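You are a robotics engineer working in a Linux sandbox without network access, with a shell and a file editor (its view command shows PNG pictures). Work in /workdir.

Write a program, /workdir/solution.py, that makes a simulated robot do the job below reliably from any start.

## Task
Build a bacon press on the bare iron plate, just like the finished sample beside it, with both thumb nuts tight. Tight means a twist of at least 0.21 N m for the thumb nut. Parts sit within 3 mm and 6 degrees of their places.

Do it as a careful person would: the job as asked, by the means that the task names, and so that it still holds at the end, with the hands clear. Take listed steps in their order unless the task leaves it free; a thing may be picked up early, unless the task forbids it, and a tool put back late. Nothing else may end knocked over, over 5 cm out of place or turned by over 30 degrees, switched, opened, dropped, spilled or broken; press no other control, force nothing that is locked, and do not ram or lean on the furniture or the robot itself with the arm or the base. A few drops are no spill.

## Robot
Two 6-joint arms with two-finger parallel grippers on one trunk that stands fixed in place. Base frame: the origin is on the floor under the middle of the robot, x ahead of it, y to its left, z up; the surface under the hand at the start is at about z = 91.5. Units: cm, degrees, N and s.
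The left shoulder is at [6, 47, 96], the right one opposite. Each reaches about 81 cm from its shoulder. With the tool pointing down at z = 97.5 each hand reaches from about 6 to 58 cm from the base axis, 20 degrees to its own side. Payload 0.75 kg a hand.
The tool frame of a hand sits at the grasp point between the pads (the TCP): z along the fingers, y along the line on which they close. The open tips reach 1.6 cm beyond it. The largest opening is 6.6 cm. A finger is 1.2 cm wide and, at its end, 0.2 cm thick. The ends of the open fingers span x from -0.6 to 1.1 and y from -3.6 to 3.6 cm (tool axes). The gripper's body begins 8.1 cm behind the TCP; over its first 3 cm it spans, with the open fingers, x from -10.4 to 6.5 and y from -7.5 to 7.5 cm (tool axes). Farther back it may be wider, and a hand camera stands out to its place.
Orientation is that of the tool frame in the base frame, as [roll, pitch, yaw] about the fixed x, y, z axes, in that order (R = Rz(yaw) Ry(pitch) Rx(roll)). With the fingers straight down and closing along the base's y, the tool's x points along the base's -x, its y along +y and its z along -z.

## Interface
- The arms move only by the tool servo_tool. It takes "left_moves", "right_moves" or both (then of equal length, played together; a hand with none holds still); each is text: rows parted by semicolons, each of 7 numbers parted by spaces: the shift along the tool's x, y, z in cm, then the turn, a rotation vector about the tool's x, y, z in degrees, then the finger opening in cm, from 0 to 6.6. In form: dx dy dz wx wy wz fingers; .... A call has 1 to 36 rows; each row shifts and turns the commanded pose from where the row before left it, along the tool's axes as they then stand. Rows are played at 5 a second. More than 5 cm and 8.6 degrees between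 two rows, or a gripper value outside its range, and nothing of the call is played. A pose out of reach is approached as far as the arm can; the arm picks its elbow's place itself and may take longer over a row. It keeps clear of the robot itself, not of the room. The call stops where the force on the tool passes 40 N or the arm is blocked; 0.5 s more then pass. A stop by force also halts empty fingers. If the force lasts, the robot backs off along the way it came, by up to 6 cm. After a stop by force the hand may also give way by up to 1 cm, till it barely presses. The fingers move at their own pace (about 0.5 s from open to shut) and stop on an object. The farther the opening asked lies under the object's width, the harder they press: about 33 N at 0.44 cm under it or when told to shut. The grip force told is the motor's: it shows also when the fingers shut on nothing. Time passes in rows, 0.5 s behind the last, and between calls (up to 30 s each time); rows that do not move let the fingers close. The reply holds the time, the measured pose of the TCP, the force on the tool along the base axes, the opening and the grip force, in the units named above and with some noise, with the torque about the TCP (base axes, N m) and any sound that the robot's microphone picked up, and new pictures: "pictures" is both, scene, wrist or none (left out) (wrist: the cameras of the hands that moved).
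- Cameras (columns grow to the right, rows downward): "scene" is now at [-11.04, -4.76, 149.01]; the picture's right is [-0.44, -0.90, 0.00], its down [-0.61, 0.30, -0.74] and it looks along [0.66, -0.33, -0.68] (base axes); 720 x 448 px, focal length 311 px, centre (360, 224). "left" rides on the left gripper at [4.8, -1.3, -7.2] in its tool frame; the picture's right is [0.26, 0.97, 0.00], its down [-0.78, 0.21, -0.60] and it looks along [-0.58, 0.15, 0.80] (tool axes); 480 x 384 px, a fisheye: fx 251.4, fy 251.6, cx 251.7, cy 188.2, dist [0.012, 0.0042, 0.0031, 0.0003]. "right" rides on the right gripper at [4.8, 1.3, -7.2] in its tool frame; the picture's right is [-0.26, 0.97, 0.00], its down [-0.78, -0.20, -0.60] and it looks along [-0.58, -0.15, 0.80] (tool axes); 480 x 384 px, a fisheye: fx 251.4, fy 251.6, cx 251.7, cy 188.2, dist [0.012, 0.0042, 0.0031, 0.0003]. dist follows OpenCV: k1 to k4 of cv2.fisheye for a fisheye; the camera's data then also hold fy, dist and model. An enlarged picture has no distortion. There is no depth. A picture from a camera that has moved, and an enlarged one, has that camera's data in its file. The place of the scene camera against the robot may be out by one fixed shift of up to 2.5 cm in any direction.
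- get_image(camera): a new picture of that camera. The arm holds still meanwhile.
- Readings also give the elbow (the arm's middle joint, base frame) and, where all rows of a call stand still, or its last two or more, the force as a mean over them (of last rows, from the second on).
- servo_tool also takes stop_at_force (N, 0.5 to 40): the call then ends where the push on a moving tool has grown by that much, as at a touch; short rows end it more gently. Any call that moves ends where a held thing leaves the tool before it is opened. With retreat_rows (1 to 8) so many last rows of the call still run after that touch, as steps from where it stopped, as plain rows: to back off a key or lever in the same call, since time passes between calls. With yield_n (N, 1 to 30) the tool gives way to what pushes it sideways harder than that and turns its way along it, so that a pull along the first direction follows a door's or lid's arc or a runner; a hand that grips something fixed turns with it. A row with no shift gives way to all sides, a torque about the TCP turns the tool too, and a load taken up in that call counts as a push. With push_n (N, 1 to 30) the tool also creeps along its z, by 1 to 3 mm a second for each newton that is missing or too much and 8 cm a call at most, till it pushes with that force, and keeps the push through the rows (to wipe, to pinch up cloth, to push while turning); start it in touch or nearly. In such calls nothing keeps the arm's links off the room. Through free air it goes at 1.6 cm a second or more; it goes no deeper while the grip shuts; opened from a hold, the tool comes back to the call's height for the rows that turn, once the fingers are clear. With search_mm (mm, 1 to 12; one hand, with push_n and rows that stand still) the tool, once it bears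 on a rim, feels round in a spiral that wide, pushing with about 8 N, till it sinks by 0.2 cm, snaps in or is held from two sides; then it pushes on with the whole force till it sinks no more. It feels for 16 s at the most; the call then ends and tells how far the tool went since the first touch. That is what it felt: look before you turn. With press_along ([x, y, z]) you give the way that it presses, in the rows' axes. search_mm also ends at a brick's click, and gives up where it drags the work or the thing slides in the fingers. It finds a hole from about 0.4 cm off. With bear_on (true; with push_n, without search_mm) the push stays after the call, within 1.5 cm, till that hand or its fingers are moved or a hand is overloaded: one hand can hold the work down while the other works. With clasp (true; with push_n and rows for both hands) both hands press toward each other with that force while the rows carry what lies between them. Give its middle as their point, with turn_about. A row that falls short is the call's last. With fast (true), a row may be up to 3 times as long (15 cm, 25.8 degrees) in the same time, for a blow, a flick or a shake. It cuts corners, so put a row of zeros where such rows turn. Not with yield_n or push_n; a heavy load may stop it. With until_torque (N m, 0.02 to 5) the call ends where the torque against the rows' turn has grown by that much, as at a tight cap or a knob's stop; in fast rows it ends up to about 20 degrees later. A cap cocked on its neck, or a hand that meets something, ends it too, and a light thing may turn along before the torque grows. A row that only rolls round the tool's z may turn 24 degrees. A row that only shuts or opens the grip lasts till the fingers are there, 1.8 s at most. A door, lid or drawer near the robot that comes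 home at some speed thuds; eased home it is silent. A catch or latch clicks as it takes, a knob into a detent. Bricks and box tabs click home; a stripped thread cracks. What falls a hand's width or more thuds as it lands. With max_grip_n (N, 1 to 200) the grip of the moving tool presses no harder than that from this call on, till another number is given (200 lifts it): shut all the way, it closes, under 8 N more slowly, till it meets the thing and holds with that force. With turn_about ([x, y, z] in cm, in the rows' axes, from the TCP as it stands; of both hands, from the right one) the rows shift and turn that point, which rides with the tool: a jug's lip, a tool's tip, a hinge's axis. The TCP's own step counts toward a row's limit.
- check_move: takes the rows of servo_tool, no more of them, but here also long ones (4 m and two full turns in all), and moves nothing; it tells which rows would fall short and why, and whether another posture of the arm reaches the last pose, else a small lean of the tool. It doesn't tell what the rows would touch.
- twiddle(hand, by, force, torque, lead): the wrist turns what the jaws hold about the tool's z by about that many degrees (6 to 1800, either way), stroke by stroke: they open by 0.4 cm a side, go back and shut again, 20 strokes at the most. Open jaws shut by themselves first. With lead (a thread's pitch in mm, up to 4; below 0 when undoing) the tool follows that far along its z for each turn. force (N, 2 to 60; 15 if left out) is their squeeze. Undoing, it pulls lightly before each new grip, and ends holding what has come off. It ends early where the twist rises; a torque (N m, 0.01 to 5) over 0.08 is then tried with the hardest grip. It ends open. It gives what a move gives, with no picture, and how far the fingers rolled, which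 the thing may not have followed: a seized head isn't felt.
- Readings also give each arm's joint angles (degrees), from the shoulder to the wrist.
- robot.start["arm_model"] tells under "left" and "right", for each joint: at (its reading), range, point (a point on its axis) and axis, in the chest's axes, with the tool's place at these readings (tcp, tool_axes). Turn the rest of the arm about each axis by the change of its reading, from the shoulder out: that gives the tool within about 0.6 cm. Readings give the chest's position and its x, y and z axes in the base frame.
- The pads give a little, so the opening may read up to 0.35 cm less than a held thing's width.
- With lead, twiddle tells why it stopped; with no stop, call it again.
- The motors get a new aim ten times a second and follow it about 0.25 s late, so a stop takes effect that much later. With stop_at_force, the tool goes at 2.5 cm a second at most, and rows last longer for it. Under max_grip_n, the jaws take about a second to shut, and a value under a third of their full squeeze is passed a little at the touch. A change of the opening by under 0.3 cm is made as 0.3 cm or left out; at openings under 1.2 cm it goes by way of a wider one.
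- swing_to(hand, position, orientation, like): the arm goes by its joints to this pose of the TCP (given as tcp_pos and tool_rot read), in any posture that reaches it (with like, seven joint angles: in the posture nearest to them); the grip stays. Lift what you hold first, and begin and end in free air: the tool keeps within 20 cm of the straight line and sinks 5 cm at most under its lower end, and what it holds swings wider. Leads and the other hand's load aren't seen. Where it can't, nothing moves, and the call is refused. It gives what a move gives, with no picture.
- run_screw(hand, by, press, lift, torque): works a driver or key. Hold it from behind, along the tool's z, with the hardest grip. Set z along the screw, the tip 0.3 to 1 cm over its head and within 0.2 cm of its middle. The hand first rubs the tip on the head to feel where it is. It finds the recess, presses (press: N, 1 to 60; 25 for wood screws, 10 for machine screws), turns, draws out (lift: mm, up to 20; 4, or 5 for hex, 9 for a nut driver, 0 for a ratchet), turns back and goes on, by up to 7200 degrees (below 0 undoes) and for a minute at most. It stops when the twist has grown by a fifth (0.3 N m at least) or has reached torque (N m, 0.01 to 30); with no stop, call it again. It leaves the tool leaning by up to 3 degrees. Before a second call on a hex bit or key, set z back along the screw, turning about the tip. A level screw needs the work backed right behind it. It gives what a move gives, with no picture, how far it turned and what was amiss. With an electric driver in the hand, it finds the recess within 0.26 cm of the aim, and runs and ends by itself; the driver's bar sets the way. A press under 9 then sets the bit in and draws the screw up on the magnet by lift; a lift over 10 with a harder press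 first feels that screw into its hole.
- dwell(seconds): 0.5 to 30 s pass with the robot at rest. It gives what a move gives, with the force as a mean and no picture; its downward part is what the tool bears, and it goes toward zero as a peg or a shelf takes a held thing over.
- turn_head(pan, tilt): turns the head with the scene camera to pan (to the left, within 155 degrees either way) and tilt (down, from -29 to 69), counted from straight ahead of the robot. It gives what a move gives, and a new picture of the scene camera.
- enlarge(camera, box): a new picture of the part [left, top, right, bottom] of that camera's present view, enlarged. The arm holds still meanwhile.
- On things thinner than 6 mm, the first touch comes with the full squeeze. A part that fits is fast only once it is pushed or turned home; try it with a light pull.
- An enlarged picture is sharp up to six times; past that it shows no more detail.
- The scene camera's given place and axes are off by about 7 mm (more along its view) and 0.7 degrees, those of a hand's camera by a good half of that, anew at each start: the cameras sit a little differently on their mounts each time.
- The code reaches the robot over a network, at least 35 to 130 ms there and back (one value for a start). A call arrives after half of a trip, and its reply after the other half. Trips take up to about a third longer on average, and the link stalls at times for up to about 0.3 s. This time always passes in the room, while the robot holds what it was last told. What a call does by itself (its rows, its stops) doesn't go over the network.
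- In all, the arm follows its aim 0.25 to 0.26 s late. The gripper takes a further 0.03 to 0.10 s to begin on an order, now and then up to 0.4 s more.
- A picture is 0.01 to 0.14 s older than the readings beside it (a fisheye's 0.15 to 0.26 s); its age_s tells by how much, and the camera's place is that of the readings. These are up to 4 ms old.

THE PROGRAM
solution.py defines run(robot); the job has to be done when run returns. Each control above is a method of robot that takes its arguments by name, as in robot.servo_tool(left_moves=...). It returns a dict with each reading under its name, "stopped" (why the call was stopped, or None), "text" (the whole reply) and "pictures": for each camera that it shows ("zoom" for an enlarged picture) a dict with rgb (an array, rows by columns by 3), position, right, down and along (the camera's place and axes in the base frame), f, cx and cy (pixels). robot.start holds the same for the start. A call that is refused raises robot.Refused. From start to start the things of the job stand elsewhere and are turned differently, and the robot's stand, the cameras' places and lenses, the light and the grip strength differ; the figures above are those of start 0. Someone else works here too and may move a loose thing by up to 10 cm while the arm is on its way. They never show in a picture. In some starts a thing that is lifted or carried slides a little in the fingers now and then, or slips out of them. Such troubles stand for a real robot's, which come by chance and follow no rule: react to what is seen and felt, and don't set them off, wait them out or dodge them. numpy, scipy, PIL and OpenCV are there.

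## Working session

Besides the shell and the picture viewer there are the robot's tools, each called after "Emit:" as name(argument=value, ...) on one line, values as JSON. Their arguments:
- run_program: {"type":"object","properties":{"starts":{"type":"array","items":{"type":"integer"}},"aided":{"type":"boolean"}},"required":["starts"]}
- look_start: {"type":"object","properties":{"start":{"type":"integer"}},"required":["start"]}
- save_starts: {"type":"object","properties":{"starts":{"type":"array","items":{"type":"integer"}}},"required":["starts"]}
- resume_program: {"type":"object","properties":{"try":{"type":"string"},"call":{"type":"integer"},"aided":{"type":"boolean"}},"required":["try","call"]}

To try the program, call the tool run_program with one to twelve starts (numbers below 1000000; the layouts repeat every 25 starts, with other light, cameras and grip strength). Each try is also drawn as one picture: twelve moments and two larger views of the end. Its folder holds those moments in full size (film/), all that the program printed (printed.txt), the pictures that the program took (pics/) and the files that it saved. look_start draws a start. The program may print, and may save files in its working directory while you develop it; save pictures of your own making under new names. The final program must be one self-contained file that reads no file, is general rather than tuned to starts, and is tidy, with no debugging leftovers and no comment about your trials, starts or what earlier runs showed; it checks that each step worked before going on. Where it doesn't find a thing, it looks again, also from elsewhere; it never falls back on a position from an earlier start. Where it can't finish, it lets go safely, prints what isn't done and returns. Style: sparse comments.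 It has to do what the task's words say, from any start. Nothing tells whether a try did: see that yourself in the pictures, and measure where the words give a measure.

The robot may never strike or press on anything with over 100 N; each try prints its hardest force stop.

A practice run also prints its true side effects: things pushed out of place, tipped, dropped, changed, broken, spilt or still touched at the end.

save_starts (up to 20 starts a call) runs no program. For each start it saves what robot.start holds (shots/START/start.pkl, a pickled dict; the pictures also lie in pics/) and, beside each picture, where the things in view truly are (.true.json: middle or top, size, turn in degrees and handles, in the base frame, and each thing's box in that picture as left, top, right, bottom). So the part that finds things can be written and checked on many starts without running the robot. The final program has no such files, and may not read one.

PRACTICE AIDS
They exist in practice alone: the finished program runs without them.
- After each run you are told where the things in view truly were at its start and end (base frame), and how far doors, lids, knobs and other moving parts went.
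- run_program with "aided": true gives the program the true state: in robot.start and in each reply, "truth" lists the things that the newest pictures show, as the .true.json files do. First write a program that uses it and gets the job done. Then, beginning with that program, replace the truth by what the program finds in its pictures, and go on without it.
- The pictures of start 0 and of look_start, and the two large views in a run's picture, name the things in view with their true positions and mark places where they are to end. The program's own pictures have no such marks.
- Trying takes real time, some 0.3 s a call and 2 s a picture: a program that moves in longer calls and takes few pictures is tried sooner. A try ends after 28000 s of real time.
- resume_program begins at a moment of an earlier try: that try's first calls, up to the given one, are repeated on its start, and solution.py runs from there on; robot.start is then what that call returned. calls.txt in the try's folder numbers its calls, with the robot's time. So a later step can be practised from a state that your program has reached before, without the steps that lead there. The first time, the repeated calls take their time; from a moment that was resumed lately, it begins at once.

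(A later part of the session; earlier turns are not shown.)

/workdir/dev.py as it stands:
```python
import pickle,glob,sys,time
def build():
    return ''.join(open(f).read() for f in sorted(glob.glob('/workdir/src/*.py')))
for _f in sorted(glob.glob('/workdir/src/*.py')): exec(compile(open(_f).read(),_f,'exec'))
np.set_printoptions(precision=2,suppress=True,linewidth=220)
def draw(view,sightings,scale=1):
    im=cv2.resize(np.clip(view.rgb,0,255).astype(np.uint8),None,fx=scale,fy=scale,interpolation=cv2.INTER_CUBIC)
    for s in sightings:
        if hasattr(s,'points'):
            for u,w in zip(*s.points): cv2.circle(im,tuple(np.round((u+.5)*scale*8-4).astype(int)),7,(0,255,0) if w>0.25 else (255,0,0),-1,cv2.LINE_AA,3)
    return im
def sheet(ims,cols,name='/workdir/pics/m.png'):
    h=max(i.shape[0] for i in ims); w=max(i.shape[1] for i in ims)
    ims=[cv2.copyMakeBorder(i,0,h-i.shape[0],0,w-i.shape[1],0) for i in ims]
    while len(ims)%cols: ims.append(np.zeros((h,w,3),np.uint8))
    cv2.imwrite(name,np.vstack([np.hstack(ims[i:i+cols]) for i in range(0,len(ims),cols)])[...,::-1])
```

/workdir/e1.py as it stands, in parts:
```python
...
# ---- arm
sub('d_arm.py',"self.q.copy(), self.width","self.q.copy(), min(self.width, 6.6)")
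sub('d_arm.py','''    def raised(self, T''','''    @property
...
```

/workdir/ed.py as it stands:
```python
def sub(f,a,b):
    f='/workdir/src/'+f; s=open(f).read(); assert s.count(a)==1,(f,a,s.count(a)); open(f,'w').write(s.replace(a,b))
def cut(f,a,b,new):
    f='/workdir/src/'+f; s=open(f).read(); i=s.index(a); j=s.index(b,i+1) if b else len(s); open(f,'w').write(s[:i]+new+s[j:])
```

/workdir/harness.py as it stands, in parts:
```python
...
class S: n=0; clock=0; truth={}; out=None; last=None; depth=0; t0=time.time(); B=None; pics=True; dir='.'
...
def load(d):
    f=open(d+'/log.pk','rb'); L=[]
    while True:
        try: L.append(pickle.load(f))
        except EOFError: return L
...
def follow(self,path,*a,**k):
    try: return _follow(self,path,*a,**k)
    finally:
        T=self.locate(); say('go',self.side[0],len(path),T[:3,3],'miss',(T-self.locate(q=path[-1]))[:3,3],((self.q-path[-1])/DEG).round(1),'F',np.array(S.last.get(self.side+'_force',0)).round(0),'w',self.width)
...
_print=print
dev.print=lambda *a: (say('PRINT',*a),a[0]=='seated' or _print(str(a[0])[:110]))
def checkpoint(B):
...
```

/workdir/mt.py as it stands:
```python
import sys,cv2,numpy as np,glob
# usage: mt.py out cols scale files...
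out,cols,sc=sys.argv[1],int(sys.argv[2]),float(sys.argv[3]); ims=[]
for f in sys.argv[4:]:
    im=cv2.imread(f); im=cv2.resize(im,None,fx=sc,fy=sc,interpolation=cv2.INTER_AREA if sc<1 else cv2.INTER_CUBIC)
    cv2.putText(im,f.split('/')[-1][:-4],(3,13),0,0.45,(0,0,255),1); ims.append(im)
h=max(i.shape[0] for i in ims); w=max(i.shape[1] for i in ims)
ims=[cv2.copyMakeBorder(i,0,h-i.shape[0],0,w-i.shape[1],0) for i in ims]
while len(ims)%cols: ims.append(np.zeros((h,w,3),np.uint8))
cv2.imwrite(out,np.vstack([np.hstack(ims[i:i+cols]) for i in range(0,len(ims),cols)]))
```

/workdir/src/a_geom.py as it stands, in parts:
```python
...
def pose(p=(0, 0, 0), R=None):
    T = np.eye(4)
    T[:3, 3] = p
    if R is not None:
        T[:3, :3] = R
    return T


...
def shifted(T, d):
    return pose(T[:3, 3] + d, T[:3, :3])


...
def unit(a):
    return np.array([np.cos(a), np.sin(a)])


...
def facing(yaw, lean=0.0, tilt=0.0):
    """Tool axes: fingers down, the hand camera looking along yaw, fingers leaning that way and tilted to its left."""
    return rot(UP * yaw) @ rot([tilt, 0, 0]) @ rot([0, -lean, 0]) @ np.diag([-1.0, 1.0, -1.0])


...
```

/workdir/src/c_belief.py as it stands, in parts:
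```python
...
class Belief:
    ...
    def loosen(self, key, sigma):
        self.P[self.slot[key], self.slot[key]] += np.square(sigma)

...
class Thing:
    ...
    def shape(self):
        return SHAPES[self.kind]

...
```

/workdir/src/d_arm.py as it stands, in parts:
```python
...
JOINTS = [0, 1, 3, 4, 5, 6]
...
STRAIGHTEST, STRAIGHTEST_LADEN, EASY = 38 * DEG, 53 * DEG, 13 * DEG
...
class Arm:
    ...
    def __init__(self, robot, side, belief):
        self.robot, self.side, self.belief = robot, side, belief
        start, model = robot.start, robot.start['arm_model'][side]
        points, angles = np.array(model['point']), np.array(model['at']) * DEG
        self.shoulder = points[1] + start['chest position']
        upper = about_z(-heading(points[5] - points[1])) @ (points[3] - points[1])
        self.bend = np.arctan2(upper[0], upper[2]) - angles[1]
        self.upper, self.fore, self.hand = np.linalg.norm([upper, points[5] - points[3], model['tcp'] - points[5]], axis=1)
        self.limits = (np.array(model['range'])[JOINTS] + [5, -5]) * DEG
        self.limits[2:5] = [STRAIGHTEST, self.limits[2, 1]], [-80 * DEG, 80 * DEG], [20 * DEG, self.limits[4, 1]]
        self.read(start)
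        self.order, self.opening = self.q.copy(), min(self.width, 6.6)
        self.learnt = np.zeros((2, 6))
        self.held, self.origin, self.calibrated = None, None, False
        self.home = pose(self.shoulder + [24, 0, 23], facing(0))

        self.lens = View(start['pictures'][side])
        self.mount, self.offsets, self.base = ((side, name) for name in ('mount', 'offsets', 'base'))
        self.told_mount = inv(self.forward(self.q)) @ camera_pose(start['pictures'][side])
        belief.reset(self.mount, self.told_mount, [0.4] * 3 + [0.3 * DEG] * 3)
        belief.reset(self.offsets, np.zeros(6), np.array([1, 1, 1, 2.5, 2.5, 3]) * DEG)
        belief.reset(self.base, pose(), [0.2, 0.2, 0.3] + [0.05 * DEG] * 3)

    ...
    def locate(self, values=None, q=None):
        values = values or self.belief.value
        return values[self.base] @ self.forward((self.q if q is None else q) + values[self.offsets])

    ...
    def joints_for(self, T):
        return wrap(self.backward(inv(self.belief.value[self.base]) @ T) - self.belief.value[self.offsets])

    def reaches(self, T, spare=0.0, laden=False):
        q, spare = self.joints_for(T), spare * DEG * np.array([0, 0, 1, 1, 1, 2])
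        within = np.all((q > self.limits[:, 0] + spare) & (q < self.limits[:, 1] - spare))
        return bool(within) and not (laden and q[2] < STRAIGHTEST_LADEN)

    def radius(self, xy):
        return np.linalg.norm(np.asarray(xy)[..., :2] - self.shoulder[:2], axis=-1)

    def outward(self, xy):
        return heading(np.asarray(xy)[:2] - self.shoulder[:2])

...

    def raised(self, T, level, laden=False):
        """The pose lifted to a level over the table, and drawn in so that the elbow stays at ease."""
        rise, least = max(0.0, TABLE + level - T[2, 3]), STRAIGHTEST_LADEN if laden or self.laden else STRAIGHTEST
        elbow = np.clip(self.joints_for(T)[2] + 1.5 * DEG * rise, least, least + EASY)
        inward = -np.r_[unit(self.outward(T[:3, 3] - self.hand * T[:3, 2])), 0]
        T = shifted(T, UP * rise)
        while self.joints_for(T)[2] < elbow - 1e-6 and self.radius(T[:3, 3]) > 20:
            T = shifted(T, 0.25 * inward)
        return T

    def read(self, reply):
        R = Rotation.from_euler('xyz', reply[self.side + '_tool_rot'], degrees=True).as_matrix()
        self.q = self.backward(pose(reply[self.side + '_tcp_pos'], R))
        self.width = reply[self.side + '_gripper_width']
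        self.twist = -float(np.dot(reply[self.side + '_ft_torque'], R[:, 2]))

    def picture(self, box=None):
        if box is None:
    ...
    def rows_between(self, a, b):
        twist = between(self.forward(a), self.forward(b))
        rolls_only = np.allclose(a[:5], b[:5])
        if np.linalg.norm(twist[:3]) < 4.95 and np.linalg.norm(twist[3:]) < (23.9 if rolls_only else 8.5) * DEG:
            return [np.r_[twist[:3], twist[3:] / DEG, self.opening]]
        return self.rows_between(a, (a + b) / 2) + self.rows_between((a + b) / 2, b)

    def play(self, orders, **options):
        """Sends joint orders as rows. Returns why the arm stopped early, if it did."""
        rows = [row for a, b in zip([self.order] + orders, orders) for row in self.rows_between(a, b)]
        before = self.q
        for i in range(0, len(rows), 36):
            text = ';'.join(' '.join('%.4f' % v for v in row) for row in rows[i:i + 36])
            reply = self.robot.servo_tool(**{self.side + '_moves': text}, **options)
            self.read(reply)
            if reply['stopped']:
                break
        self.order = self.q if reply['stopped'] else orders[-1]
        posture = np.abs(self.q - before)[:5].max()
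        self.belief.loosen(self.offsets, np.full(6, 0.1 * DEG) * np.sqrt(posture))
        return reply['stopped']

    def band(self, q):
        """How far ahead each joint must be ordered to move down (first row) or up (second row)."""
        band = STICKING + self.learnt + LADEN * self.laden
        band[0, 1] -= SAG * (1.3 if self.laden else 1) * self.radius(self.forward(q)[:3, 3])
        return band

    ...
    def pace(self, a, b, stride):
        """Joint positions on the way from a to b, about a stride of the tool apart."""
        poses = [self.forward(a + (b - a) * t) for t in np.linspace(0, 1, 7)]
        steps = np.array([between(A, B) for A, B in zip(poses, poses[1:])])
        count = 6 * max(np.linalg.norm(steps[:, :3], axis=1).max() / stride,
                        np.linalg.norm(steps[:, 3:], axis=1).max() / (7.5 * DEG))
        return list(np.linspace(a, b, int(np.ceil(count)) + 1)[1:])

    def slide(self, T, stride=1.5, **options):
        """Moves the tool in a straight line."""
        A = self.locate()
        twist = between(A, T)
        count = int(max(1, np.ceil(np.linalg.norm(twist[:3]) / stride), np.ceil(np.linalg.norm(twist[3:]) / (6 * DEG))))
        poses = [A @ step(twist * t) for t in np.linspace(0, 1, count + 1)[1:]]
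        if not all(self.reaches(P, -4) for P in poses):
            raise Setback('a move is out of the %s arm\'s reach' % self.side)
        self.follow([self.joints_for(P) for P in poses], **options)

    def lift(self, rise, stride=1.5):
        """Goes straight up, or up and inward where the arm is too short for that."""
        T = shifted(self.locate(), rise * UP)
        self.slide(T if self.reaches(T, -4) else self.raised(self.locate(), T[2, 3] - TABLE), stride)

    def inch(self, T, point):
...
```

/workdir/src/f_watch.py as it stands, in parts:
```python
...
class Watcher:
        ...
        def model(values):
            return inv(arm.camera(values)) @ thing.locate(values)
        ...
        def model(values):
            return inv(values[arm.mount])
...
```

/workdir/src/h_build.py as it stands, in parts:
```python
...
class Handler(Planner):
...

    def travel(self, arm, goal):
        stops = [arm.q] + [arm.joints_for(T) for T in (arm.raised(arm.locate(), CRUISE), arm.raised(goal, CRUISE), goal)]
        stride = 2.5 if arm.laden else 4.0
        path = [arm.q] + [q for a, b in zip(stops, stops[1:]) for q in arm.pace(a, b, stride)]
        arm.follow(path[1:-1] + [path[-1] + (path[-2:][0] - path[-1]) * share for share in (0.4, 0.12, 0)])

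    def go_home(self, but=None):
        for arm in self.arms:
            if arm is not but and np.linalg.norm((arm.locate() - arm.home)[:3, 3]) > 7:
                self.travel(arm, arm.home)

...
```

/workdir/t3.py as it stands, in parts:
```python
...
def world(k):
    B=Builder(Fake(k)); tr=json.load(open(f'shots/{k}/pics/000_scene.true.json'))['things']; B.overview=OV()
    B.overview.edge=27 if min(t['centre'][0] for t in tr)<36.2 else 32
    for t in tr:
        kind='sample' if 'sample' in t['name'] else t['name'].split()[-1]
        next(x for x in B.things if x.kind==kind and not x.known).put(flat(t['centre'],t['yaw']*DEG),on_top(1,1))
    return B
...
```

```bash
cd /workdir; cat > t13.py <<'E'
from harness import *
d=sys.argv[1]
L={x[0]:x for x in load(d)}
for n in map(int,sys.argv[2:]):
    _,name,k,r=L[n]; print(n,name,len(next(iter(k.values())).split(';')) if name=='servo_tool' else '',r['text'].split('\n')[0][:330],'|',r.get('right_joint angles'),r.get('right_elbow'),[ (k,r[k]) for k in r if k not in L[0][3] and k not in('truth',)][:3])
print(L[0][3]['arm_model']['right']['range'])
E
python3 t13.py runs/018_start29 29 34 35 40;  python3 t13.py runs/018_start30 29 31 33; python3 - <<'E'
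import sys; sys.path.insert(0,'/workdir')
from harness import *
L={x[0]:x for x in load('/workdir/runs/018_start29')}
print(L[35][3]['text'][:900]); print(L[35][2])
E
```

```text
29 servo_tool 25 clock: 53.9 | [-5.0, 23.3, 0.0, 85.2, 23.2, 103.0, 34.8] [23.29, -48.5, 121.2] [("right joints allow a turn about the tool's z of", [140.0, -210.0])]
34 servo_tool 5 clock: 59.4 | [-7.6, 27.6, 0.0, 75.9, 22.0, 108.4, 33.8] [25.0, -49.5, 119.81] [("right joints allow a turn about the tool's z of", [140.0, -200.0])]
35 servo_tool 14 clock: 60.6 | [-7.8, 26.8, 0.0, 58.6, 26.2, 125.2, 42.5] [24.71, -49.59, 120.08] [('right hand out of reach, approached as far as the arm can', 'row 3 (row 3: joint 5 at its end (1 is at the shoulder); short by 1.3 cm and 0.0 degrees)'), ("right joints allow a turn about the tool's z of", [130.0, -210.0])]
40 servo_tool 36 clock: 79.4 | [-13.0, 50.1, 0.0, 49.7, 49.8, 119.8, 70.1] [32.1, -53.08, 110.7] [("right joints allow a turn about the tool's z of", [100.0, -240.0]), ('stops so far', '1, the hardest at 40 N'), ('stopped in row 8 (right hand)', 'the force on the tool passed its limit at 40 N (the readings are from after the stop); the commanded pose is now the measured one')]
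[[-175.0, 175.0], [-104.0, 70.0], [0.0, 0.0], [2.0, 178.0], [-175.0, 175.0], [-105.0, 126.0], [-175.0, 175.0]]
29 servo_tool 5 clock: 55.3 | [65.5, -0.7, 0.0, 123.3, -65.8, 39.1, 91.8] [8.29, -41.89, 126.1] [("right joints allow a turn about the tool's z of", [80.0, -260.0])]
31 servo_tool 26 clock: 60.2 | [32.1, 26.3, 0.0, 57.2, 18.9, 125.2, 40.9] [21.8, -37.11, 120.2] [('right hand out of reach, approached as far as the arm can', 'row 19 (row 19: joint 5 at its end (1 is at the shoulder); short by 1.3 cm and 6.0 degrees)'), ("right joints allow a turn about the tool's z of", [130.0, -210.0])]
33 servo_tool 16 clock: 61.5 | [32.1, 26.4, 0.0, 57.0, 19.0, 125.4, 40.9] [21.8, -37.11, 120.2] [('right hand out of reach, approached as far as the arm can', 'row 1 (row 1: joint 5 at its end (1 is at the shoulder); short by 2.9 cm and 3.0 degrees)'), ("right joints allow a turn about the tool's z of", [130.0, -210.0])]
[[-175.0, 175.0], [-104.0, 70.0], [0.0, 0.0], [2.0, 178.0], [-175.0, 175.0], [-105.0, 126.0], [-175.0, 175.0]]
clock: 60.6
left_tcp_pos: [30.04, 46.99, 117.16]
left_tool_rot: [179.9, -0.7, -179.9]
left_force: [-0.2, -0.5, -0.6]
left_ft_torque: [-0.01, 0.01, 0.0]
left_gripper_width: 6.61
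left_grasp_force: 0.0
left_joint angles: [0.1, -18.2, 0.0, 87.2, -0.1, 111.8, 0.1]
left_elbow: [2.31, 47.01, 126.39]
right_tcp_pos: [45.07, -45.09, 106.99]
right_tool_rot: [178.5, -38.9, 139.6]
right_force: [-2.8, 2.5, -8.4]
right_ft_torque: [-0.15, -0.33, -0.13]
right_gripper_width: 3.49
right_grasp_force: 0.0
right_joint angles: [-7.8, 26.8, 0.0, 58.6, 26.2, 125.2, 42.5]
right_elbow: [24.71, -49.59, 120.08]
right hand out of reach, approached as far as the arm can: row 3 (row 3: joint 5 at its end (1 is at the shoulder); short by 1.3 cm and 0.0 degrees)
right joints allow a turn about the tool's z of: [130.0, -210.0]
chest position: [-0.0, -0.0, 95.99]
chest axes: [[1.0, 0.0, 0.0], [0.0, 1.0, 0.0], [0.0, 0.0, 1.
{'right_moves': '2.8827 0.3527 -3.9323 -1.1072 -1.1133 -0.3502 3.5000;2.3635 0.0744 -2.9772 -0.0520 -0.0038 0.0770 3.5000;2.5535 -0.3117 -2.7321 0.3518 -0.2329 -0.0429 3.5000;1.9625 -0.7845 -0.2315 1.0128 -4.2362 -5.3411 3.5000;2.0563 -0.8697 -0.6515 1.1503 -4.5984 -5.4171 3.5000;2.0428 -0.8500 -0.6757 1.4991 -4.5022 -5.4479 3.5000;2.0353 -0.8284 -0.6878 1.8420 -4.3762 -5.4686 3.5000;2.0341 -0.8030 -0.6869 2.1767 -4.2205 -5.4793 3.5000;2.0394 -0.7718 -0.6726 2.5010 -4.0350 -5.4802 3.5000;2.0506 -0.7324 -0.6448 2.8123 -3.8200 -5.4714 3.5000;1.2411 -0.3962 -0.3798 1.8297 -2.1756 -3.2757 3.5000;0.5824 -0.1706 -0.1755 0.8890 -0.9833 -1.5261 3.5000;0.2503 -0.0701 -0.0748 0.3877 -0.4149 -0.6534 3.5000;0.0000 0.0000 0.0000 0.0000 0.0000 0.0000 3.5000'}
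```

```bash
cd /workdir; cat > e3.py <<'E'
from ed import *
f='d_arm.py'
sub(f,'''        self.limits = (np.array(model['range'])[JOINTS] + [5, -5]) * DEG
''','''        self.ends = (np.array(model['range'])[JOINTS] + [1.5, -1.5]) * DEG
        self.limits = self.ends + np.array([3.5, -3.5]) * DEG
''')
cut(f,'    def raised(','    def read(','''    def raised(self, T, level, laden=False):
        """The pose lifted to a level over the table, and drawn in or straightened so that elbow and wrist are at ease."""
        rise, least = max(0.0, TABLE + level - T[2, 3]), STRAIGHTEST_LADEN if laden or self.laden else STRAIGHTEST
        elbow = np.clip(self.joints_for(T)[2] + 1.5 * DEG * rise, least, least + EASY)
        inward = -np.r_[unit(self.outward(T[:3, 3] - self.hand * T[:3, 2])), 0]
        T = shifted(T, UP * rise)
        for _ in range(300):
            q = self.joints_for(T)
            if q[4] > self.limits[4, 1]:
                T = pose(T[:3, 3], rot(np.cross(UP, inward) * DEG) @ T[:3, :3])
            elif q[2] < elbow - 1e-6 and self.radius(T[:3, 3]) > 20:
                T = shifted(T, 0.25 * inward)
            else:
                break
        return T

''')
cut(f,'    def play(','    def band(','''    def play(self, orders, **options):
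        """Sends joint orders as rows. Returns why the arm stopped early, if it did."""
        orders, before = [np.clip(order, *self.ends.T) for order in orders], self.q
        rows = [row for a, b in zip([self.order] + orders, orders) for row in self.rows_between(a, b)]
        for i in range(0, len(rows), 36):
            text = ';'.join(' '.join('%.4f' % v for v in row) for row in rows[i:i + 36])
            reply = self.robot.servo_tool(**{self.side + '_moves': text}, **options)
            self.read(reply)
            stopped = reply['stopped'] or 'out of reach' in reply['text'] and 'out of reach'
            if stopped:
                break
        stopped = stopped or np.abs(self.q - orders[-1]).max() > 9 * DEG and 'far from its aim'
        self.order = self.q if stopped else orders[-1]
        posture = np.abs(self.q - before)[:5].max()
        self.belief.loosen(self.offsets, np.full(6, 0.1 * DEG) * np.sqrt(posture))
        return stopped

''')
sub(f,'''        if not all(self.reaches(P, -4) for P in poses):
''','''        if not self.reaches(T, -3):
''')
sub(f,'''        self.slide(T if self.reaches(T, -4) else self.raised(self.locate(), T[2, 3] - TABLE), stride)
''','''        if self.reaches(T, -3):
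            self.slide(T, stride)
        else:
            self.follow(self.pace(self.q, self.joints_for(self.raised(self.locate(), T[2, 3] - TABLE)), stride))
''')
s=open('/workdir/harness.py').read()
s=s.replace("a[0]=='seated' or _print(str(a[0])[:110]))","S.said.append(1),len(S.said)>6 and 'Setback' in a[0] or _print(str(a[0]).replace('the right arm stopped','r').replace('(right hand)','')[:90]))\nS.said=[]")
open('/workdir/harness.py','w').write(s)
E
python3 e3.py; python3 - <<'E'
import sys; sys.path.insert(0,'/workdir')
from t3 import *
B=world(0); a=B.right
for lean,turn in ((-38,0),(-38,60),(-38,100),(50,0),(50,80),(-15,0)):
    T=pose((40,-45,93),facing(turn*DEG,lean*DEG)); R=a.raised(T,CRUISE); print(lean,turn,(a.joints_for(T)/DEG).round(),(a.joints_for(R)/DEG).round(),R[:3,3])
E
python3 mt.py pics/m.png 3 0.55 runs/018_start32/s0*{ferrule,spacer}.jpg; ls runs/018_start32/s0*{ferrule,spacer}.jpg | wc -l; grep -n -E "put_down|let_go|take|IDENT|TOPP|survey" runs/018_start32/dev.txt | cut -c1-250
```

```text
-38 0 [  2.  26.  86.   2. 105.   2.] [  2.  13.  72.   2. 120.   3.] [ 40.  -45.  108.5]
-38 60 [ 17.  19.  98. -25.  93. -37.] [ 17.  12.  78. -28. 117. -49.] [ 40.  -45.  108.5]
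-38 100 [ 24.   7. 116. -39.  72. -59.] [ 24.  -2.  96. -37.  96. -77.] [ 40.  -45.  108.5]
50 0 [   6.  -17.  150. -124.    6.  128.] [  6. -32. 128.  -8.  34.  11.] [ 40.  -45.  108.5]
50 80 [ -23.    9.  120.   51.   74. -128.] [ -23.   -3.  102.   48.   93. -105.] [ 40.  -45.  108.5]
-15 0 [  3.  11. 102.   1.  81.   3.] [  3.   7.  78.   1. 110.   3.] [ 40.  -45.  108.5]
16
1:   5   1.3 survey 1.6s real 10 plate[54.   3.5] sample[58.1 24.2] weight[44.4 21. ] spacer[ 32.6 -10.3] spacer[ 46.5 -26.1] shield[33.4 28.5] ferrule[ 36.8 -29.5] ferrule[35.7  3.8] grip[ 47.6 -16.1] nut[30.2 18.2] nut[39.6 -3.2]
28:  20  26.9 survey 0.7s real 57 plate[53.6  3.5] sample[57.6 24.2] weight[43.9 20.9] spacer[ 32.3 -10.3] spacer[ 46.2 -26. ] shield[33.  28.3] ferrule[ 36.5 -29.5] ferrule[35.4  3.8] grip[ 47.3 -16.1] nut[29.8 18.1] nut[39.2 -3.2]
32:  20  26.9 take spacer[ 32.3 -10.3] (4.52,right,1.47,0.87,-0.00)
46:  33  58.4 put_down T[ 36.  -10.   91.5] (4.85,right,2.75,-0.66,-0.00) True
51:  37  68.1  let_go right T[ 36.  -10.   91.5] [0.4  0.4  0.   0.   0.   0.05]
54:  39  70.7 TOPPLED lying spacer
56:  44  77.1 survey 1.9s real 160 plate[53.3  3.5] sample[57.3 24.2] weight[43.6 20.8] lying spacer[36.1 -9.5] spacer[ 46.1 -26. ] shield[32.6 28.2] ferrule[ 36.4 -29.5] ferrule[35.2  3.7] grip[ 47.1 -16.1] nut[29.6 18. ] nut[39.  -3.3]
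60:  44  77.1 take ferrule[ 36.4 -29.5] (4.63,right,1.05,0.87,-0.00)
69:  52 103.2 put_down T[ 40.  -32.   91.5] (4.43,right,-0.39,-0.66,0.00) True
74:  56 112.9  let_go right T[ 40.  -32.   91.5] [0.4  0.4  0.   0.   0.   0.05]
77:  58 115.3 TOPPLED lying ferrule
79:  63 116.7 survey 1.8s real 238 plate[53.3  3.5] sample[57.2 24.2] weight[43.6 20.8] lying spacer[36.1 -9.5] spacer[ 46. -26.] shield[32.6 28.2] lying ferrule[ 40.2 -31.6] ferrule[35.1  3.7] grip[ 47.  -16.1] nut[29.5 18. ] nut[38.9 -3.3]
83:  63 116.7 take nut[38.9 -3.3] (4.76,right,-0.38,0.87,0.00)
93:  77 144.8  STOPPED stopped in row 4 (right hand): the force on the tool passed its limit at 41 N (the readings are from after the stop); the commanded pose is now the measured one
108:  77 144.8 TOPPLED nut
126:  77 144.8 TOPPLED nut
```

```bash
cd /workdir; python3 - <<'E'
import sys; sys.path.insert(0,'/workdir')
from ed import *
cut('h_build.py','    def travel(','    def go_home(','''    def travel(self, arm, goal):
        """Goes up, across and down, and slows at the end."""
        stride = 2.5 if arm.laden else 4.0
        start, end = (arm.joints_for(arm.raised(T, CRUISE)) for T in (arm.locate(), goal))
        across = [arm.joints_for(arm.raised(arm.locate(q=q), CRUISE)) for q in arm.pace(start, end, stride)]
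        path = [arm.q] + arm.pace(arm.q, start, stride) + across + arm.pace(end, arm.joints_for(goal), stride)
        arm.follow(path[1:-1] + [path[-1] + (path[-2:][0] - path[-1]) * share for share in (0.4, 0.12, 0)])

''')
E
python3 - <<'E'
import cv2,numpy as np
d='/workdir/runs/018_start32/'
import glob
o=cv2.imread(d+'o0063.jpg'); print(o.shape)
fs=sorted(glob.glob(d+'s0*spacer.jpg')+glob.glob(d+'s0*ferrule.jpg')); print([f[-17:] for f in fs])
ims=[cv2.resize(cv2.imread(f),(300,300)) for f in fs if 30<int(f.split('/')[-1][1:5])<60][-4:]
top=np.hstack(ims); o=cv2.resize(o,None,fx=1200/o.shape[1],fy=1200/o.shape[1])
cv2.imwrite('/workdir/pics/m.png',np.vstack([top,o[100:520]]))
E
```

```text
(496, 1367, 3)
['s0008_ferrule.jpg', '/s0008_spacer.jpg', 's0010_ferrule.jpg', 's0012_ferrule.jpg', '/s0012_spacer.jpg', '/s0014_spacer.jpg', '/s0022_spacer.jpg', '/s0024_spacer.jpg', '/s0026_spacer.jpg', '/s0028_spacer.jpg', '/s0033_spacer.jpg', '/s0035_spacer.jpg', 's0046_ferrule.jpg', 's0048_ferrule.jpg', 's0052_ferrule.jpg', 's0054_ferrule.jpg']
```

View /workdir/pics/m.png

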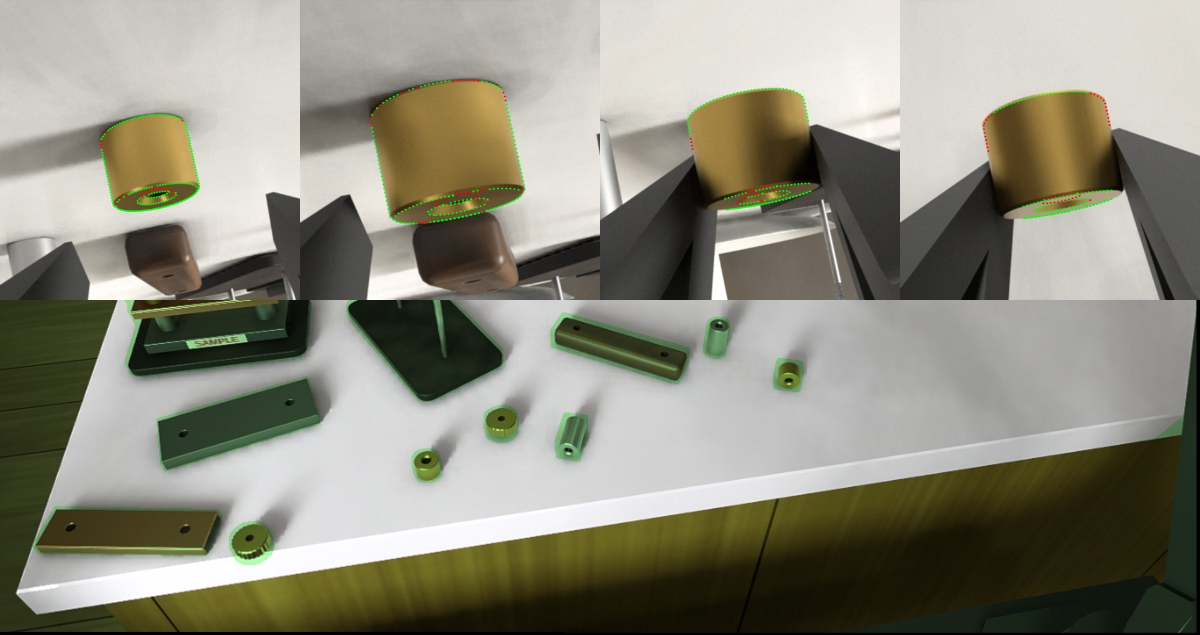

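Emit:
run_program(starts=[29,30,32,35], aided=true)

```text
start 29: the program ran to its end; ended at 1317 s after 910 calls; force stops 2, the hardest at 40 N; side effects: bp nut1 on the floor; picture: runs/019_start29/film.png
truly, at the start (base frame, cm): bacon press plate middle [45.4, -8.0, 96.9], turned -89.0 degrees; press weight middle [42.0, 13.3, 92.1], turned -94.0 degrees; copper heat shield middle [34.2, 11.0, 92.0], turned -83.0 degrees; walnut grip middle [48.1, -29.7, 92.5], turned -86.0 degrees; steel spacer middle [58.7, -13.2, 93.2], turned 5.0 degrees; brass ferrule middle [34.5, -13.7, 92.3], turned 39.0 degrees; steel spacer middle [39.5, -38.9, 93.2], turned 27.0 degrees; brass ferrule middle [41.9, -33.0, 92.3], turned -61.0 degrees; thumb nut middle [31.4, -4.7, 92.2], turned 120.0 degrees; thumb nut middle [36.1, -22.0, 92.2], turned -81.0 degrees
truly, at the end (base frame, cm): bacon press plate middle [41.4, -23.7, 96.9], turned -89.0 degrees; press weight middle [41.5, -23.6, 93.3], turned -89.0 degrees; copper heat shield middle [41.4, -23.6, 97.0], turned -88.0 degrees; walnut grip middle [41.5, -23.7, 100.7], turned -89.0 degrees; steel spacer middle [41.5, -28.4, 95.6], turned 23.0 degrees; brass ferrule middle [41.3, -19.0, 98.3], turned -156.0 degrees; steel spacer middle [41.4, -19.0, 95.6], turned 111.0 degrees; brass ferrule middle [41.5, -28.4, 98.3], turned -48.0 degrees; thumb nut middle [33.7, -7.9, 92.2], turned 89.0 degrees; finished sample press middle [56.5, 12.5, 97.1], turned -90.0 degrees
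Setback: the nut has slipped.
Setback: r (stopped in row 3 : the force on the tool passed its limit at 40 N (the reading
Setback: r (stopped in row 4 : the force on the tool passed its limit at 40 N (the reading

start 30: the program ran to its end; ended at 482 s after 283 calls; force stops 0; side effects: none; picture: runs/019_start30/film.png
truly, at the start (base frame, cm): bacon press plate middle [44.2, -2.7, 96.9], turned -84.0 degrees; press weight middle [44.6, 19.3, 92.1], turned 78.0 degrees; copper heat shield middle [35.4, 18.8, 92.0], turned -106.0 degrees; walnut grip middle [43.0, -21.7, 92.5], turned -97.0 degrees; steel spacer middle [49.3, -32.8, 93.2], turned 38.0 degrees; brass ferrule middle [60.9, -3.0, 92.3], turned -157.0 degrees; steel spacer middle [33.2, -14.0, 93.2], turned -34.0 degrees; brass ferrule middle [43.1, -33.0, 92.3], turned 27.0 degrees; thumb nut middle [35.3, 3.2, 92.2], turned 174.0 degrees; thumb nut middle [30.0, -1.1, 92.2], turned -101.0 degrees
truly, at the end (base frame, cm): bacon press plate middle [44.2, -2.7, 96.9], turned -84.0 degrees; press weight middle [44.6, 19.3, 92.1], turned 78.0 degrees; copper heat shield middle [35.4, 18.8, 92.0], turned -106.0 degrees; walnut grip middle [43.0, -21.7, 92.5], turned -97.0 degrees; steel spacer middle [49.3, -32.8, 93.2], turned 38.0 degrees; brass ferrule middle [60.9, -3.0, 92.3], turned -157.0 degrees; steel spacer middle [35.3, -24.0, 93.2], turned 50.0 degrees; brass ferrule middle [41.8, -34.0, 92.3], turned -116.0 degrees; thumb nut middle [45.7, -44.4, 92.2], turned -101.0 degrees; thumb nut middle [33.5, -15.7, 92.2], turned 138.0 degrees
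Setback: the nut is not where it was.
Setback: the spacer is not where it was.

start 32: the program ran to its end; ended at 624 s after 383 calls; force stops 0; side effects: none; picture: runs/019_start32/film.png
truly, at the start (base frame, cm): bacon press plate middle [52.5, 2.3, 96.9], turned -154.0 degrees; press weight middle [43.5, 19.5, 92.1], turned -76.0 degrees; copper heat shield middle [32.9, 27.1, 92.0], turned 79.0 degrees; walnut grip middle [46.4, -17.0, 92.5], turned -125.0 degrees; steel spacer middle [45.4, -26.8, 93.2], turned 40.0 degrees; brass ferrule middle [35.1, 2.7, 92.3], turned -128.0 degrees; steel spacer middle [31.9, -11.2, 93.2], turned 15.0 degrees; brass ferrule middle [35.9, -30.2, 92.3], turned 147.0 degrees; thumb nut middle [29.7, 17.0, 92.2], turned -5.0 degrees; thumb nut middle [38.7, -4.2, 92.2], turned 32.0 degrees; finished sample press middle [56.5, 22.5, 97.1], turned -90.0 degrees
truly, at the end (base frame, cm): bacon press plate middle [52.5, 2.3, 96.9], turned -154.0 degrees; press weight middle [43.5, 19.5, 92.1], turned -76.0 degrees; copper heat shield middle [32.9, 27.1, 92.0], turned 79.0 degrees; walnut grip middle [46.4, -17.0, 92.5], turned -125.0 degrees; steel spacer middle [45.4, -26.8, 93.2], turned 40.0 degrees; brass ferrule middle [35.1, 2.7, 92.3], turned -128.0 degrees; steel spacer middle [39.5, -14.3, 93.2], turned -96.0 degrees; brass ferrule middle [37.5, -30.2, 92.3], turned 121.0 degrees; thumb nut middle [33.6, -8.3, 92.2], turned -53.0 degrees; thumb nut middle [43.9, -34.4, 92.2], turned -10.0 degrees; finished sample press middle [56.5, 22.5, 97.1], turned -90.0 degrees
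Setback: r (stopped in row 6 : the held thing left the tool; the commanded pose is now the
Setback: r (stopped in row 10 : the held thing left the tool; the commanded pose is now th

start 35: the program ran to its end; ended at 662 s after 404 calls; force stops 0; side effects: none; picture: runs/019_start35/film.png
truly, at the start (base frame, cm): bacon press plate middle [43.2, -11.1, 96.9], turned -89.0 degrees; press weight middle [44.2, 8.5, 92.1], turned -116.0 degrees; copper heat shield middle [34.1, 9.6, 92.0], turned -101.0 degrees; walnut grip middle [53.1, -21.4, 92.5], turned -108.0 degrees; steel spacer middle [34.4, -42.4, 93.2], turned 144.0 degrees; brass ferrule middle [37.4, -26.5, 92.3], turned -107.0 degrees; steel spacer middle [58.2, -9.9, 93.2], turned -113.0 degrees; brass ferrule middle [44.9, -44.8, 92.3], turned 119.0 degrees; thumb nut middle [35.0, -3.5, 92.2], turned -101.0 degrees; thumb nut middle [35.2, -8.5, 92.2], turned -177.0 degrees
truly, at the end (base frame, cm): bacon press plate middle [43.2, -11.1, 96.9], turned -89.0 degrees; press weight middle [44.2, 8.5, 92.1], turned -116.0 degrees; copper heat shield middle [34.1, 9.6, 92.0], turned -101.0 degrees; walnut grip middle [53.1, -21.4, 92.5], turned -108.0 degrees; steel spacer middle [46.7, -35.2, 93.2], turned -30.0 degrees; brass ferrule middle [37.4, -26.5, 92.3], turned -107.0 degrees; steel spacer middle [58.2, -9.9, 93.2], turned -113.0 degrees; brass ferrule middle [42.8, -51.1, 92.3], turned 9.0 degrees; thumb nut middle [54.9, -50.7, 92.2], turned -125.0 degrees; thumb nut middle [40.9, -33.2, 92.2], turned 6.0 degrees
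Setback: the nut has slipped.
```

```bash
cd /workdir; for s in 29 30 32 35; do echo "== $s"; grep -E "put_down|IDENT|TOPP|Setback|scout|find_on|SOUND" runs/019_start$s/dev.txt | sed -E 's/ T\[/[/; s/\([0-9.]+,(right|left),/(/; s/stopped in row//; s/'"'"'//g; s/ +/ /g' | cut -c1-175 | head -34; done
```

```text
== 29
 28 49.6 put_down[ 42. -42. 91.5] (-0.79,-0.66,0.00) True
 34 61.1 TOPPLED lying spacer
 49 94.9 put_down[ 42. -26. 91.5] (3.14,-0.66,-0.00) True
 55 108.2 TOPPLED lying ferrule
 68 140.6 put_down[ 34. -24. 91.5] (1.96,-0.66,-0.00) True
 82 162.2 IDENT lying nut {nut: 0.27/1.00, lying nut: 0.46/1.00, upturned nut: 0.24/1.00} true [ 33.4 -23.9 92.9] err [ 0.38 0.39 -0.65] yaw -84.7 tilt 90/0.0
 93 206.3 PRINT Setback: the nut has slipped.
 93 206.3 TOPPLED lying nut
 100 233.1 SOUND heard thud, thud, thud, thud
 108 240.5 put_down[ 34. -14. 91.5] (1.96,-0.66,-0.00) True
 114 252.3 TOPPLED lying nut
 126 269.2 IDENT lying spacer {spacer: 0.11/1.00, lying spacer: 0.64/1.00} true [ 41.4 -42. 92.4] err [ 0.5 -0.41 0.8 ] yaw 89.5 tilt 90/0.0
 134 279.2 IDENT lying ferrule {ferrule: 0.24/1.00, lying ferrule: 0.71/1.00} true [ 41.4 -25.6 92.5] err [ 0.67 -0.28 -0.2 ] yaw 89.6 tilt 90/0.0
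 142 290.5 IDENT lying nut {nut: 0.28/1.00, lying nut: 0.46/1.00, upturned nut: 0.27/1.00} true [ 33.9 -13.7 92.9] err [ 0.68 -0.09 -0.65] yaw 89.9 tilt 90/0.0
 147 294.9 find_on_stud lying nut?
 147 294.9 scout lying nut?
 212 439.7 put_down[ 50. -42. 91.5] (0.11,0.00,0.00) False
 233 469.5 put_down[ 48. -48. 91.5] (-0.55,-0.49,0.00) True
 247 490.1 IDENT ferrule {ferrule: 0.67/1.00, lying ferrule: 0.34/1.00} true [ 47.6 -47.6 92.3] err [ 0.35 -0.2 0. ] tilt 0/0.0
 263 511.8 put_down[ 54. -52. 91.5] (0.79,0.00,-0.00) False
 301 571.2 put_down[38. -4. 91.5] (0.00,0.79,-0.00) False
 323 610.6 STOPPED 3 (right hand): the force on the tool passed its limit at 40 N (the readings are from after the stop); the commanded pose is now the measured one
 323 610.6 PRINT Setback: the right arm stopped ( 3 (right hand): the force on the tool passed its limit at 40 N (the readings are from after the stop); the commanded pose is 
 324 611.8 STOPPED 4 (right hand): the force on the tool passed its limit at 40 N (the readings are from after the stop); the commanded pose is now the measured one
 324 611.8 PRINT Setback: the right arm stopped ( 4 (right hand): the force on the tool passed its limit at 40 N (the readings are from after the stop); the commanded pose is 
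 330 621.0 put_down[ 42. -58. 91.5] (-1.18,0.00,0.00)
 426 739.9 put_down[ 54. -36. 91.5] (0.49,0.52,-0.00) False
 497 834.6 put_down[ 42. -52. 91.5] (-0.79,0.00,0.00) False
 522 865.7 put_down[ 42. -56. 91.5] (-1.03,-0.63,0.00) True
 536 886.6 IDENT spacer {spacer: 0.67/1.00, lying spacer: 0.29/1.00} true [ 41.8 -55.4 93.2] err [ 0.38 -0.49 0. ] tilt 180/0.0
 614 976.8 put_down[34. 0. 91.5] (1.57,0.00,-0.00) False
 904 1304.0 put_down[34. -8. 91.5] (-3.46,-0.52,0.00) True
== 30
 30 56.4 put_down[ 36. -22. 91.5] (0.00,-0.66,0.00) True
 36 69.7 TOPPLED lying spacer
 51 104.1 put_down[ 42. -38. 91.5] (-0.39,-0.66,0.00) True
 57 117.8 TOPPLED lying ferrule
 71 150.2 put_down[ 34. -12. 91.5] (2.36,-0.66,-0.00) True
 85 175.9 IDENT lying nut {nut: 0.21/1.00, lying nut: 0.60/1.00, upturned nut: 0.19/1.00} true [ 33.4 -12.1 92.9] err [ 0.9 0.51 -0.65] yaw -88.8 tilt 90/0.0
 88 196.3 PRINT Setback: the nut is not where it was.
 88 196.3 TOPPLED lying nut
 106 235.2 put_down[ 42. -46. 91.5] (-1.18,-0.66,0.00) True
 112 249.0 TOPPLED lying nut
 124 262.5 IDENT lying spacer {spacer: 0.18/1.00, lying spacer: 0.61/1.00} true [ 35.2 -22. 92.4] err [0.86 0.01 0.8 ] yaw 89.4 tilt 90/0.0
 132 270.5 IDENT lying ferrule {ferrule: 0.23/1.00, lying ferrule: 0.64/1.00} true [ 41.7 -37.8 92.5] err [ 0.87 -0.15 -0.2 ] yaw 89.6 tilt 90/0.0
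 140 278.6 IDENT lying nut {nut: 0.24/1.00, lying nut: 0.58/1.00, upturned nut: 0.21/1.00} true [ 33.4 -12.1 92.9] err [ 0.92 0.43 -0.65] yaw -87.9 tilt 90/0.0
 148 287.1 IDENT lying nut {nut: 0.21/1.00, lying nut: 0.44/1.00, upturned nut: 0.26/1.00} true [ 42.2 -45.7 92.9] err [ 1.05 0. -0.65] yaw 89.8 tilt 90/0.0
 156 297.0 PRINT Setback: the spacer is not where it was.
 165 310.3 IDENT lying spacer {spacer: 0.17/1.00, lying spacer: 0.59/1.00} true [ 37.7 -28. 92.4] err [0.79 0.13 0.8 ] yaw -89.6 tilt 90/0.0
 179 328.4 put_down[ 36. -24. 91.5] (2.49,-0.63,-0.00) True
 193 354.4 IDENT spacer {spacer: 0.59/1.00, lying spacer: 0.27/1.00} true [ 35.3 -24. 93.2] err [0.66 0.03 0. ] tilt 180/0.0
 209 374.6 put_down[ 42. -34. 91.5] (0.35,-0.49,0.00) True
 223 394.6 IDENT ferrule {ferrule: 0.64/1.00, lying ferrule: 0.34/1.00} true [ 41.8 -34. 92.3] err [0.85 0.03 0. ] tilt 180/0.0
 237 412.5 put_down[ 34. -16. 91.5] (1.62,-0.52,-0.00) True
 251 436.9 IDENT nut {nut: 0.70/1.00, lying nut: 0.38/1.00, upturned nut: 0.49/1.00} true [ 33.5 -15.7 92.2] err [0.68 0.18 0.05] tilt 0/0.0
 264 455.1 put_down[ 46. -44. 91.5] (-0.45,-0.52,0.00) True
 278 477.5 IDENT nut {nut: 0.65/1.00, lying nut: 0.38/1.00, upturned nut: 0.49/1.00} true [ 45.7 -44.4 92.2] err [0.73 0.1 0.05] tilt 0/0.0
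== 32
 34 61.1 put_down[ 36. -10. 91.5] (3.14,-0.66,-0.00) True
 35 63.5 STOPPED 6 (right hand): the held thing left the tool; the commanded pose is now the measured one
 35 63.5 SOUND heard thud
 35 63.5 PRINT Setback: the right arm stopped ( 6 (right hand): the held thing left the tool; the commanded pose is now the measured one).
 41 69.9 TOPPLED lying spacer
 53 100.8 put_down[ 40. -32. 91.5] (-0.39,-0.66,0.00) True
 59 112.5 TOPPLED lying ferrule
 77 145.3 put_down[ 36. -26. 91.5] (1.57,-0.66,-0.00) True
 78 148.8 STOPPED 10 (right hand): the held thing left the tool; the commanded pose is now the measured one
 78 148.8 SOUND heard thud
 78 148.8 PRINT Setback: the right arm stopped ( 10 (right hand): the held thing left the tool; the commanded pose is now the measured one).
 95 184.2 put_down[ 36. -26. 91.5] (1.57,-0.66,-0.00) True
 109 205.3 IDENT lying nut {nut: 0.25/1.00, lying nut: 0.44/1.00, upturned nut: 0.28/1.00} true [ 35.4 -26.4 92.9] err [ 0.6 0.64 -0.65] yaw -88.8 tilt 90/0.0
 120 248.9 put_down[ 34. -22. 91.5] (2.04,-0.66,-0.00) True
 126 260.8 TOPPLED upturned nut
 143 297.8 put_down[ 34. -12. 91.5] (2.36,-0.66,-0.00) True
 149 309.7 TOPPLED lying nut
 161 324.0 IDENT lying spacer {spacer: 0.23/1.00, lying spacer: 0.59/1.00} true [39.8 -6.7 92.4] err [0.36 0.75 0.8 ] yaw -89.1 tilt 90/0.0
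 169 332.7 IDENT lying ferrule {ferrule: 0.17/1.00, lying ferrule: 0.66/1.00} true [ 39.6 -32.7 92.5] err [ 0.61 0.49 -0.2 ] yaw -89.8 tilt 90/0.0
 177 340.6 IDENT lying nut {nut: 0.21/1.00, lying nut: 0.69/1.00, upturned nut: 0.25/1.00} true [ 34. -12.3 92.9] err [ 0.41 0.58 -0.65] yaw -88.3 tilt 90/0.0
 185 349.1 IDENT upturned nut {nut: 0.63/1.00, lying nut: 0.43/1.00, upturned nut: 0.65/1.00} true [ 33.6 -22.4 92.2] err [0.3 0.42 0.05] tilt 180/0.0
 202 375.5 put_down[34. -4. 91.5] (0.39,0.26,0.00) False
 226 407.3 put_down[ 40. -14. 91.5] (2.60,-0.63,-0.00) True
 240 430.9 IDENT spacer {spacer: 0.64/1.00, lying spacer: 0.29/1.00} true [ 39.5 -14.3 93.2] err [0.45 0.66 0. ] tilt 180/0.0
 256 449.5 put_down[ 38. -30. 91.5] (0.49,-0.49,0.00) True
 270 468.3 IDENT ferrule {ferrule: 0.65/1.00, lying ferrule: 0.36/1.00} true [ 37.5 -30.2 92.3] err [0.59 0.47 0. ] tilt 180/0.0
 289 494.6 put_down[ 42. -36. 91.5] (-0.79,-0.66,0.00) True
 303 514.5 IDENT lying nut {nut: 0.27/1.00, lying nut: 0.58/1.00, upturned nut: 0.25/1.00} true [ 41.7 -37. 92.9] err [ 0.52 0.56 -0.65] yaw 89.7 tilt 90/0.0
 319 531.9 put_down[ 44. -34. 91.5] (0.07,-0.52,0.00) True
 333 550.4 IDENT nut {nut: 0.69/1.00, lying nut: 0.46/1.00, upturned nut: 0.52/1.00} true [ 43.9 -34.4 92.2] err [0.28 0.5 0.05] tilt 0/0.0
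 364 593.0 put_down[34. -8. 91.5] (-3.46,-0.52,0.00) True
 378 618.4 IDENT nut {nut: 0.70/1.00, lying nut: 0.46/1.00, upturned nut: 0.50/1.00} true [33.6 -8.3 92.2] err [0.38 0.36 0.05] tilt 0/0.0
== 35
 28 51.6 put_down[ 42. -36. 91.5] (-0.39,-0.66,0.00) True
 34 62.7 TOPPLED lying spacer
 50 95.9 put_down[ 42. -48. 91.5] (0.39,-0.66,-0.00) True
 56 107.8 TOPPLED lying ferrule
 71 140.5 put_down[ 32. -22. 91.5] (2.36,-0.66,-0.00) True
 85 164.1 IDENT lying nut {nut: 0.24/1.00, lying nut: 0.59/1.00, upturned nut: 0.24/1.00} true [ 32.2 -21.7 92.9] err [-0.21 -0.67 -0.65] yaw -89.7 tilt 90/0.0
 94 206.3 put_down[ 32. -18. 91.5] (2.15,-0.66,-0.00) True
 100 218.5 TOPPLED upturned nut
 114 250.7 put_down[ 48. -42. 91.5] (-1.57,-0.66,0.00) True
 120 263.7 TOPPLED lying nut
 132 276.1 IDENT lying spacer {spacer: 0.11/1.00, lying spacer: 0.64/1.00} true [ 42.6 -35.1 92.4] err [-0.35 -0.88 0.8 ] yaw 89.3 tilt 90/0.0
 140 283.3 IDENT lying ferrule {ferrule: 0.22/1.00, lying ferrule: 0.68/1.00} true [ 42.9 -47.2 92.5] err [-0.64 -0.99 -0.2 ] yaw 89.2 tilt 90/0.0
 148 290.2 IDENT lying nut {nut: 0.23/1.00, lying nut: 0.54/1.00, upturned nut: 0.24/1.00} true [ 53.1 -21.4 92.5] err [ -4.03 -21.28 0. ] yaw 17.1 tilt 0/0.0
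 156 297.9 IDENT upturned nut {nut: 0.63/1.00, lying nut: 0.45/1.00, upturned nut: 0.67/1.00} true [ 32.3 -17.2 92.2] err [-0.19 -0.75 0.05] tilt 180/0.0
 171 316.6 put_down[ 46. -36. 91.5] (-0.78,-0.63,0.00) True
 185 335.8 IDENT spacer {spacer: 0.70/1.00, lying spacer: 0.29/1.00} true [ 42.6 -35.1 92.4] err [ 3.78 -1.09 0.8 ] tilt 90/0.0
 199 352.6 put_down[ 42. -52. 91.5] (-0.14,-0.49,0.00) True
 213 371.3 IDENT ferrule {ferrule: 0.68/1.00, lying ferrule: 0.36/1.00} true [ 42.9 -47.2 92.5] err [-0.86 -4.88 -0.2 ] tilt 90/0.0
 228 394.5 put_down[ 32. -22. 91.5] (1.96,-0.66,-0.00) True
 242 416.8 IDENT lying nut {nut: 0.26/1.00, lying nut: 0.59/1.00, upturned nut: 0.30/1.00} true [ 32.8 -20.7 92.9] err [-0.07 -0.58 -0.65] yaw 89.5 tilt 90/0.0
 255 434.2 put_down[ 40. -34. 91.5] (-0.16,-0.52,0.00) True
 269 455.0 IDENT nut {nut: 0.71/1.00, lying nut: 0.41/1.00, upturned nut: 0.51/1.00} true [ 40.9 -33.2 92.2] err [-0.44 -0.81 0.05] tilt 0/0.0
 284 473.6 put_down[ 50. -46. 91.5] (-0.76,-0.52,0.00) True
 298 492.6 IDENT upturned nut {nut: 0.57/1.00, lying nut: 0.48/1.00, upturned nut: 0.64/1.00} true [ 50.8 -44.9 92.2] err [-1.28 -1.28 0.05] tilt 180/0.0
 316 517.6 PRINT Setback: the nut has slipped.
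 322 524.8 put_down[ 42. -44. 91.5] (-0.44,0.87,0.00)
 337 573.6 IDENT upturned nut {nut: 0.58/1.00, lying nut: 0.46/1.00, upturned nut: 0.66/1.00} true [ 42.9 -43.4 92.4] err [-1.04 -0.84 -0.15] tilt 174/0.0
 354 597.7 put_down[ 50. -52. 91.5] (-1.57,-0.66,0.00) True
 369 619.2 IDENT lying nut {nut: 0.21/1.00, lying nut: 0.58/1.00, upturned nut: 0.22/1.00} true [ 50.9 -51.2 92.9] err [-1.34 -1.06 -0.65] yaw 88.0 tilt 90/0.0
 385 637.8 put_down[ 54. -52. 91.5] (-1.41,-0.52,0.00) True
 399 657.5 IDENT nut {nut: 0.70/1.00, lying nut: 0.36/1.00, upturned nut: 0.51/1.00} true [ 54.9 -50.7 92.2] err [-1.24 -1.4 0.05] tilt 0/0.0
```

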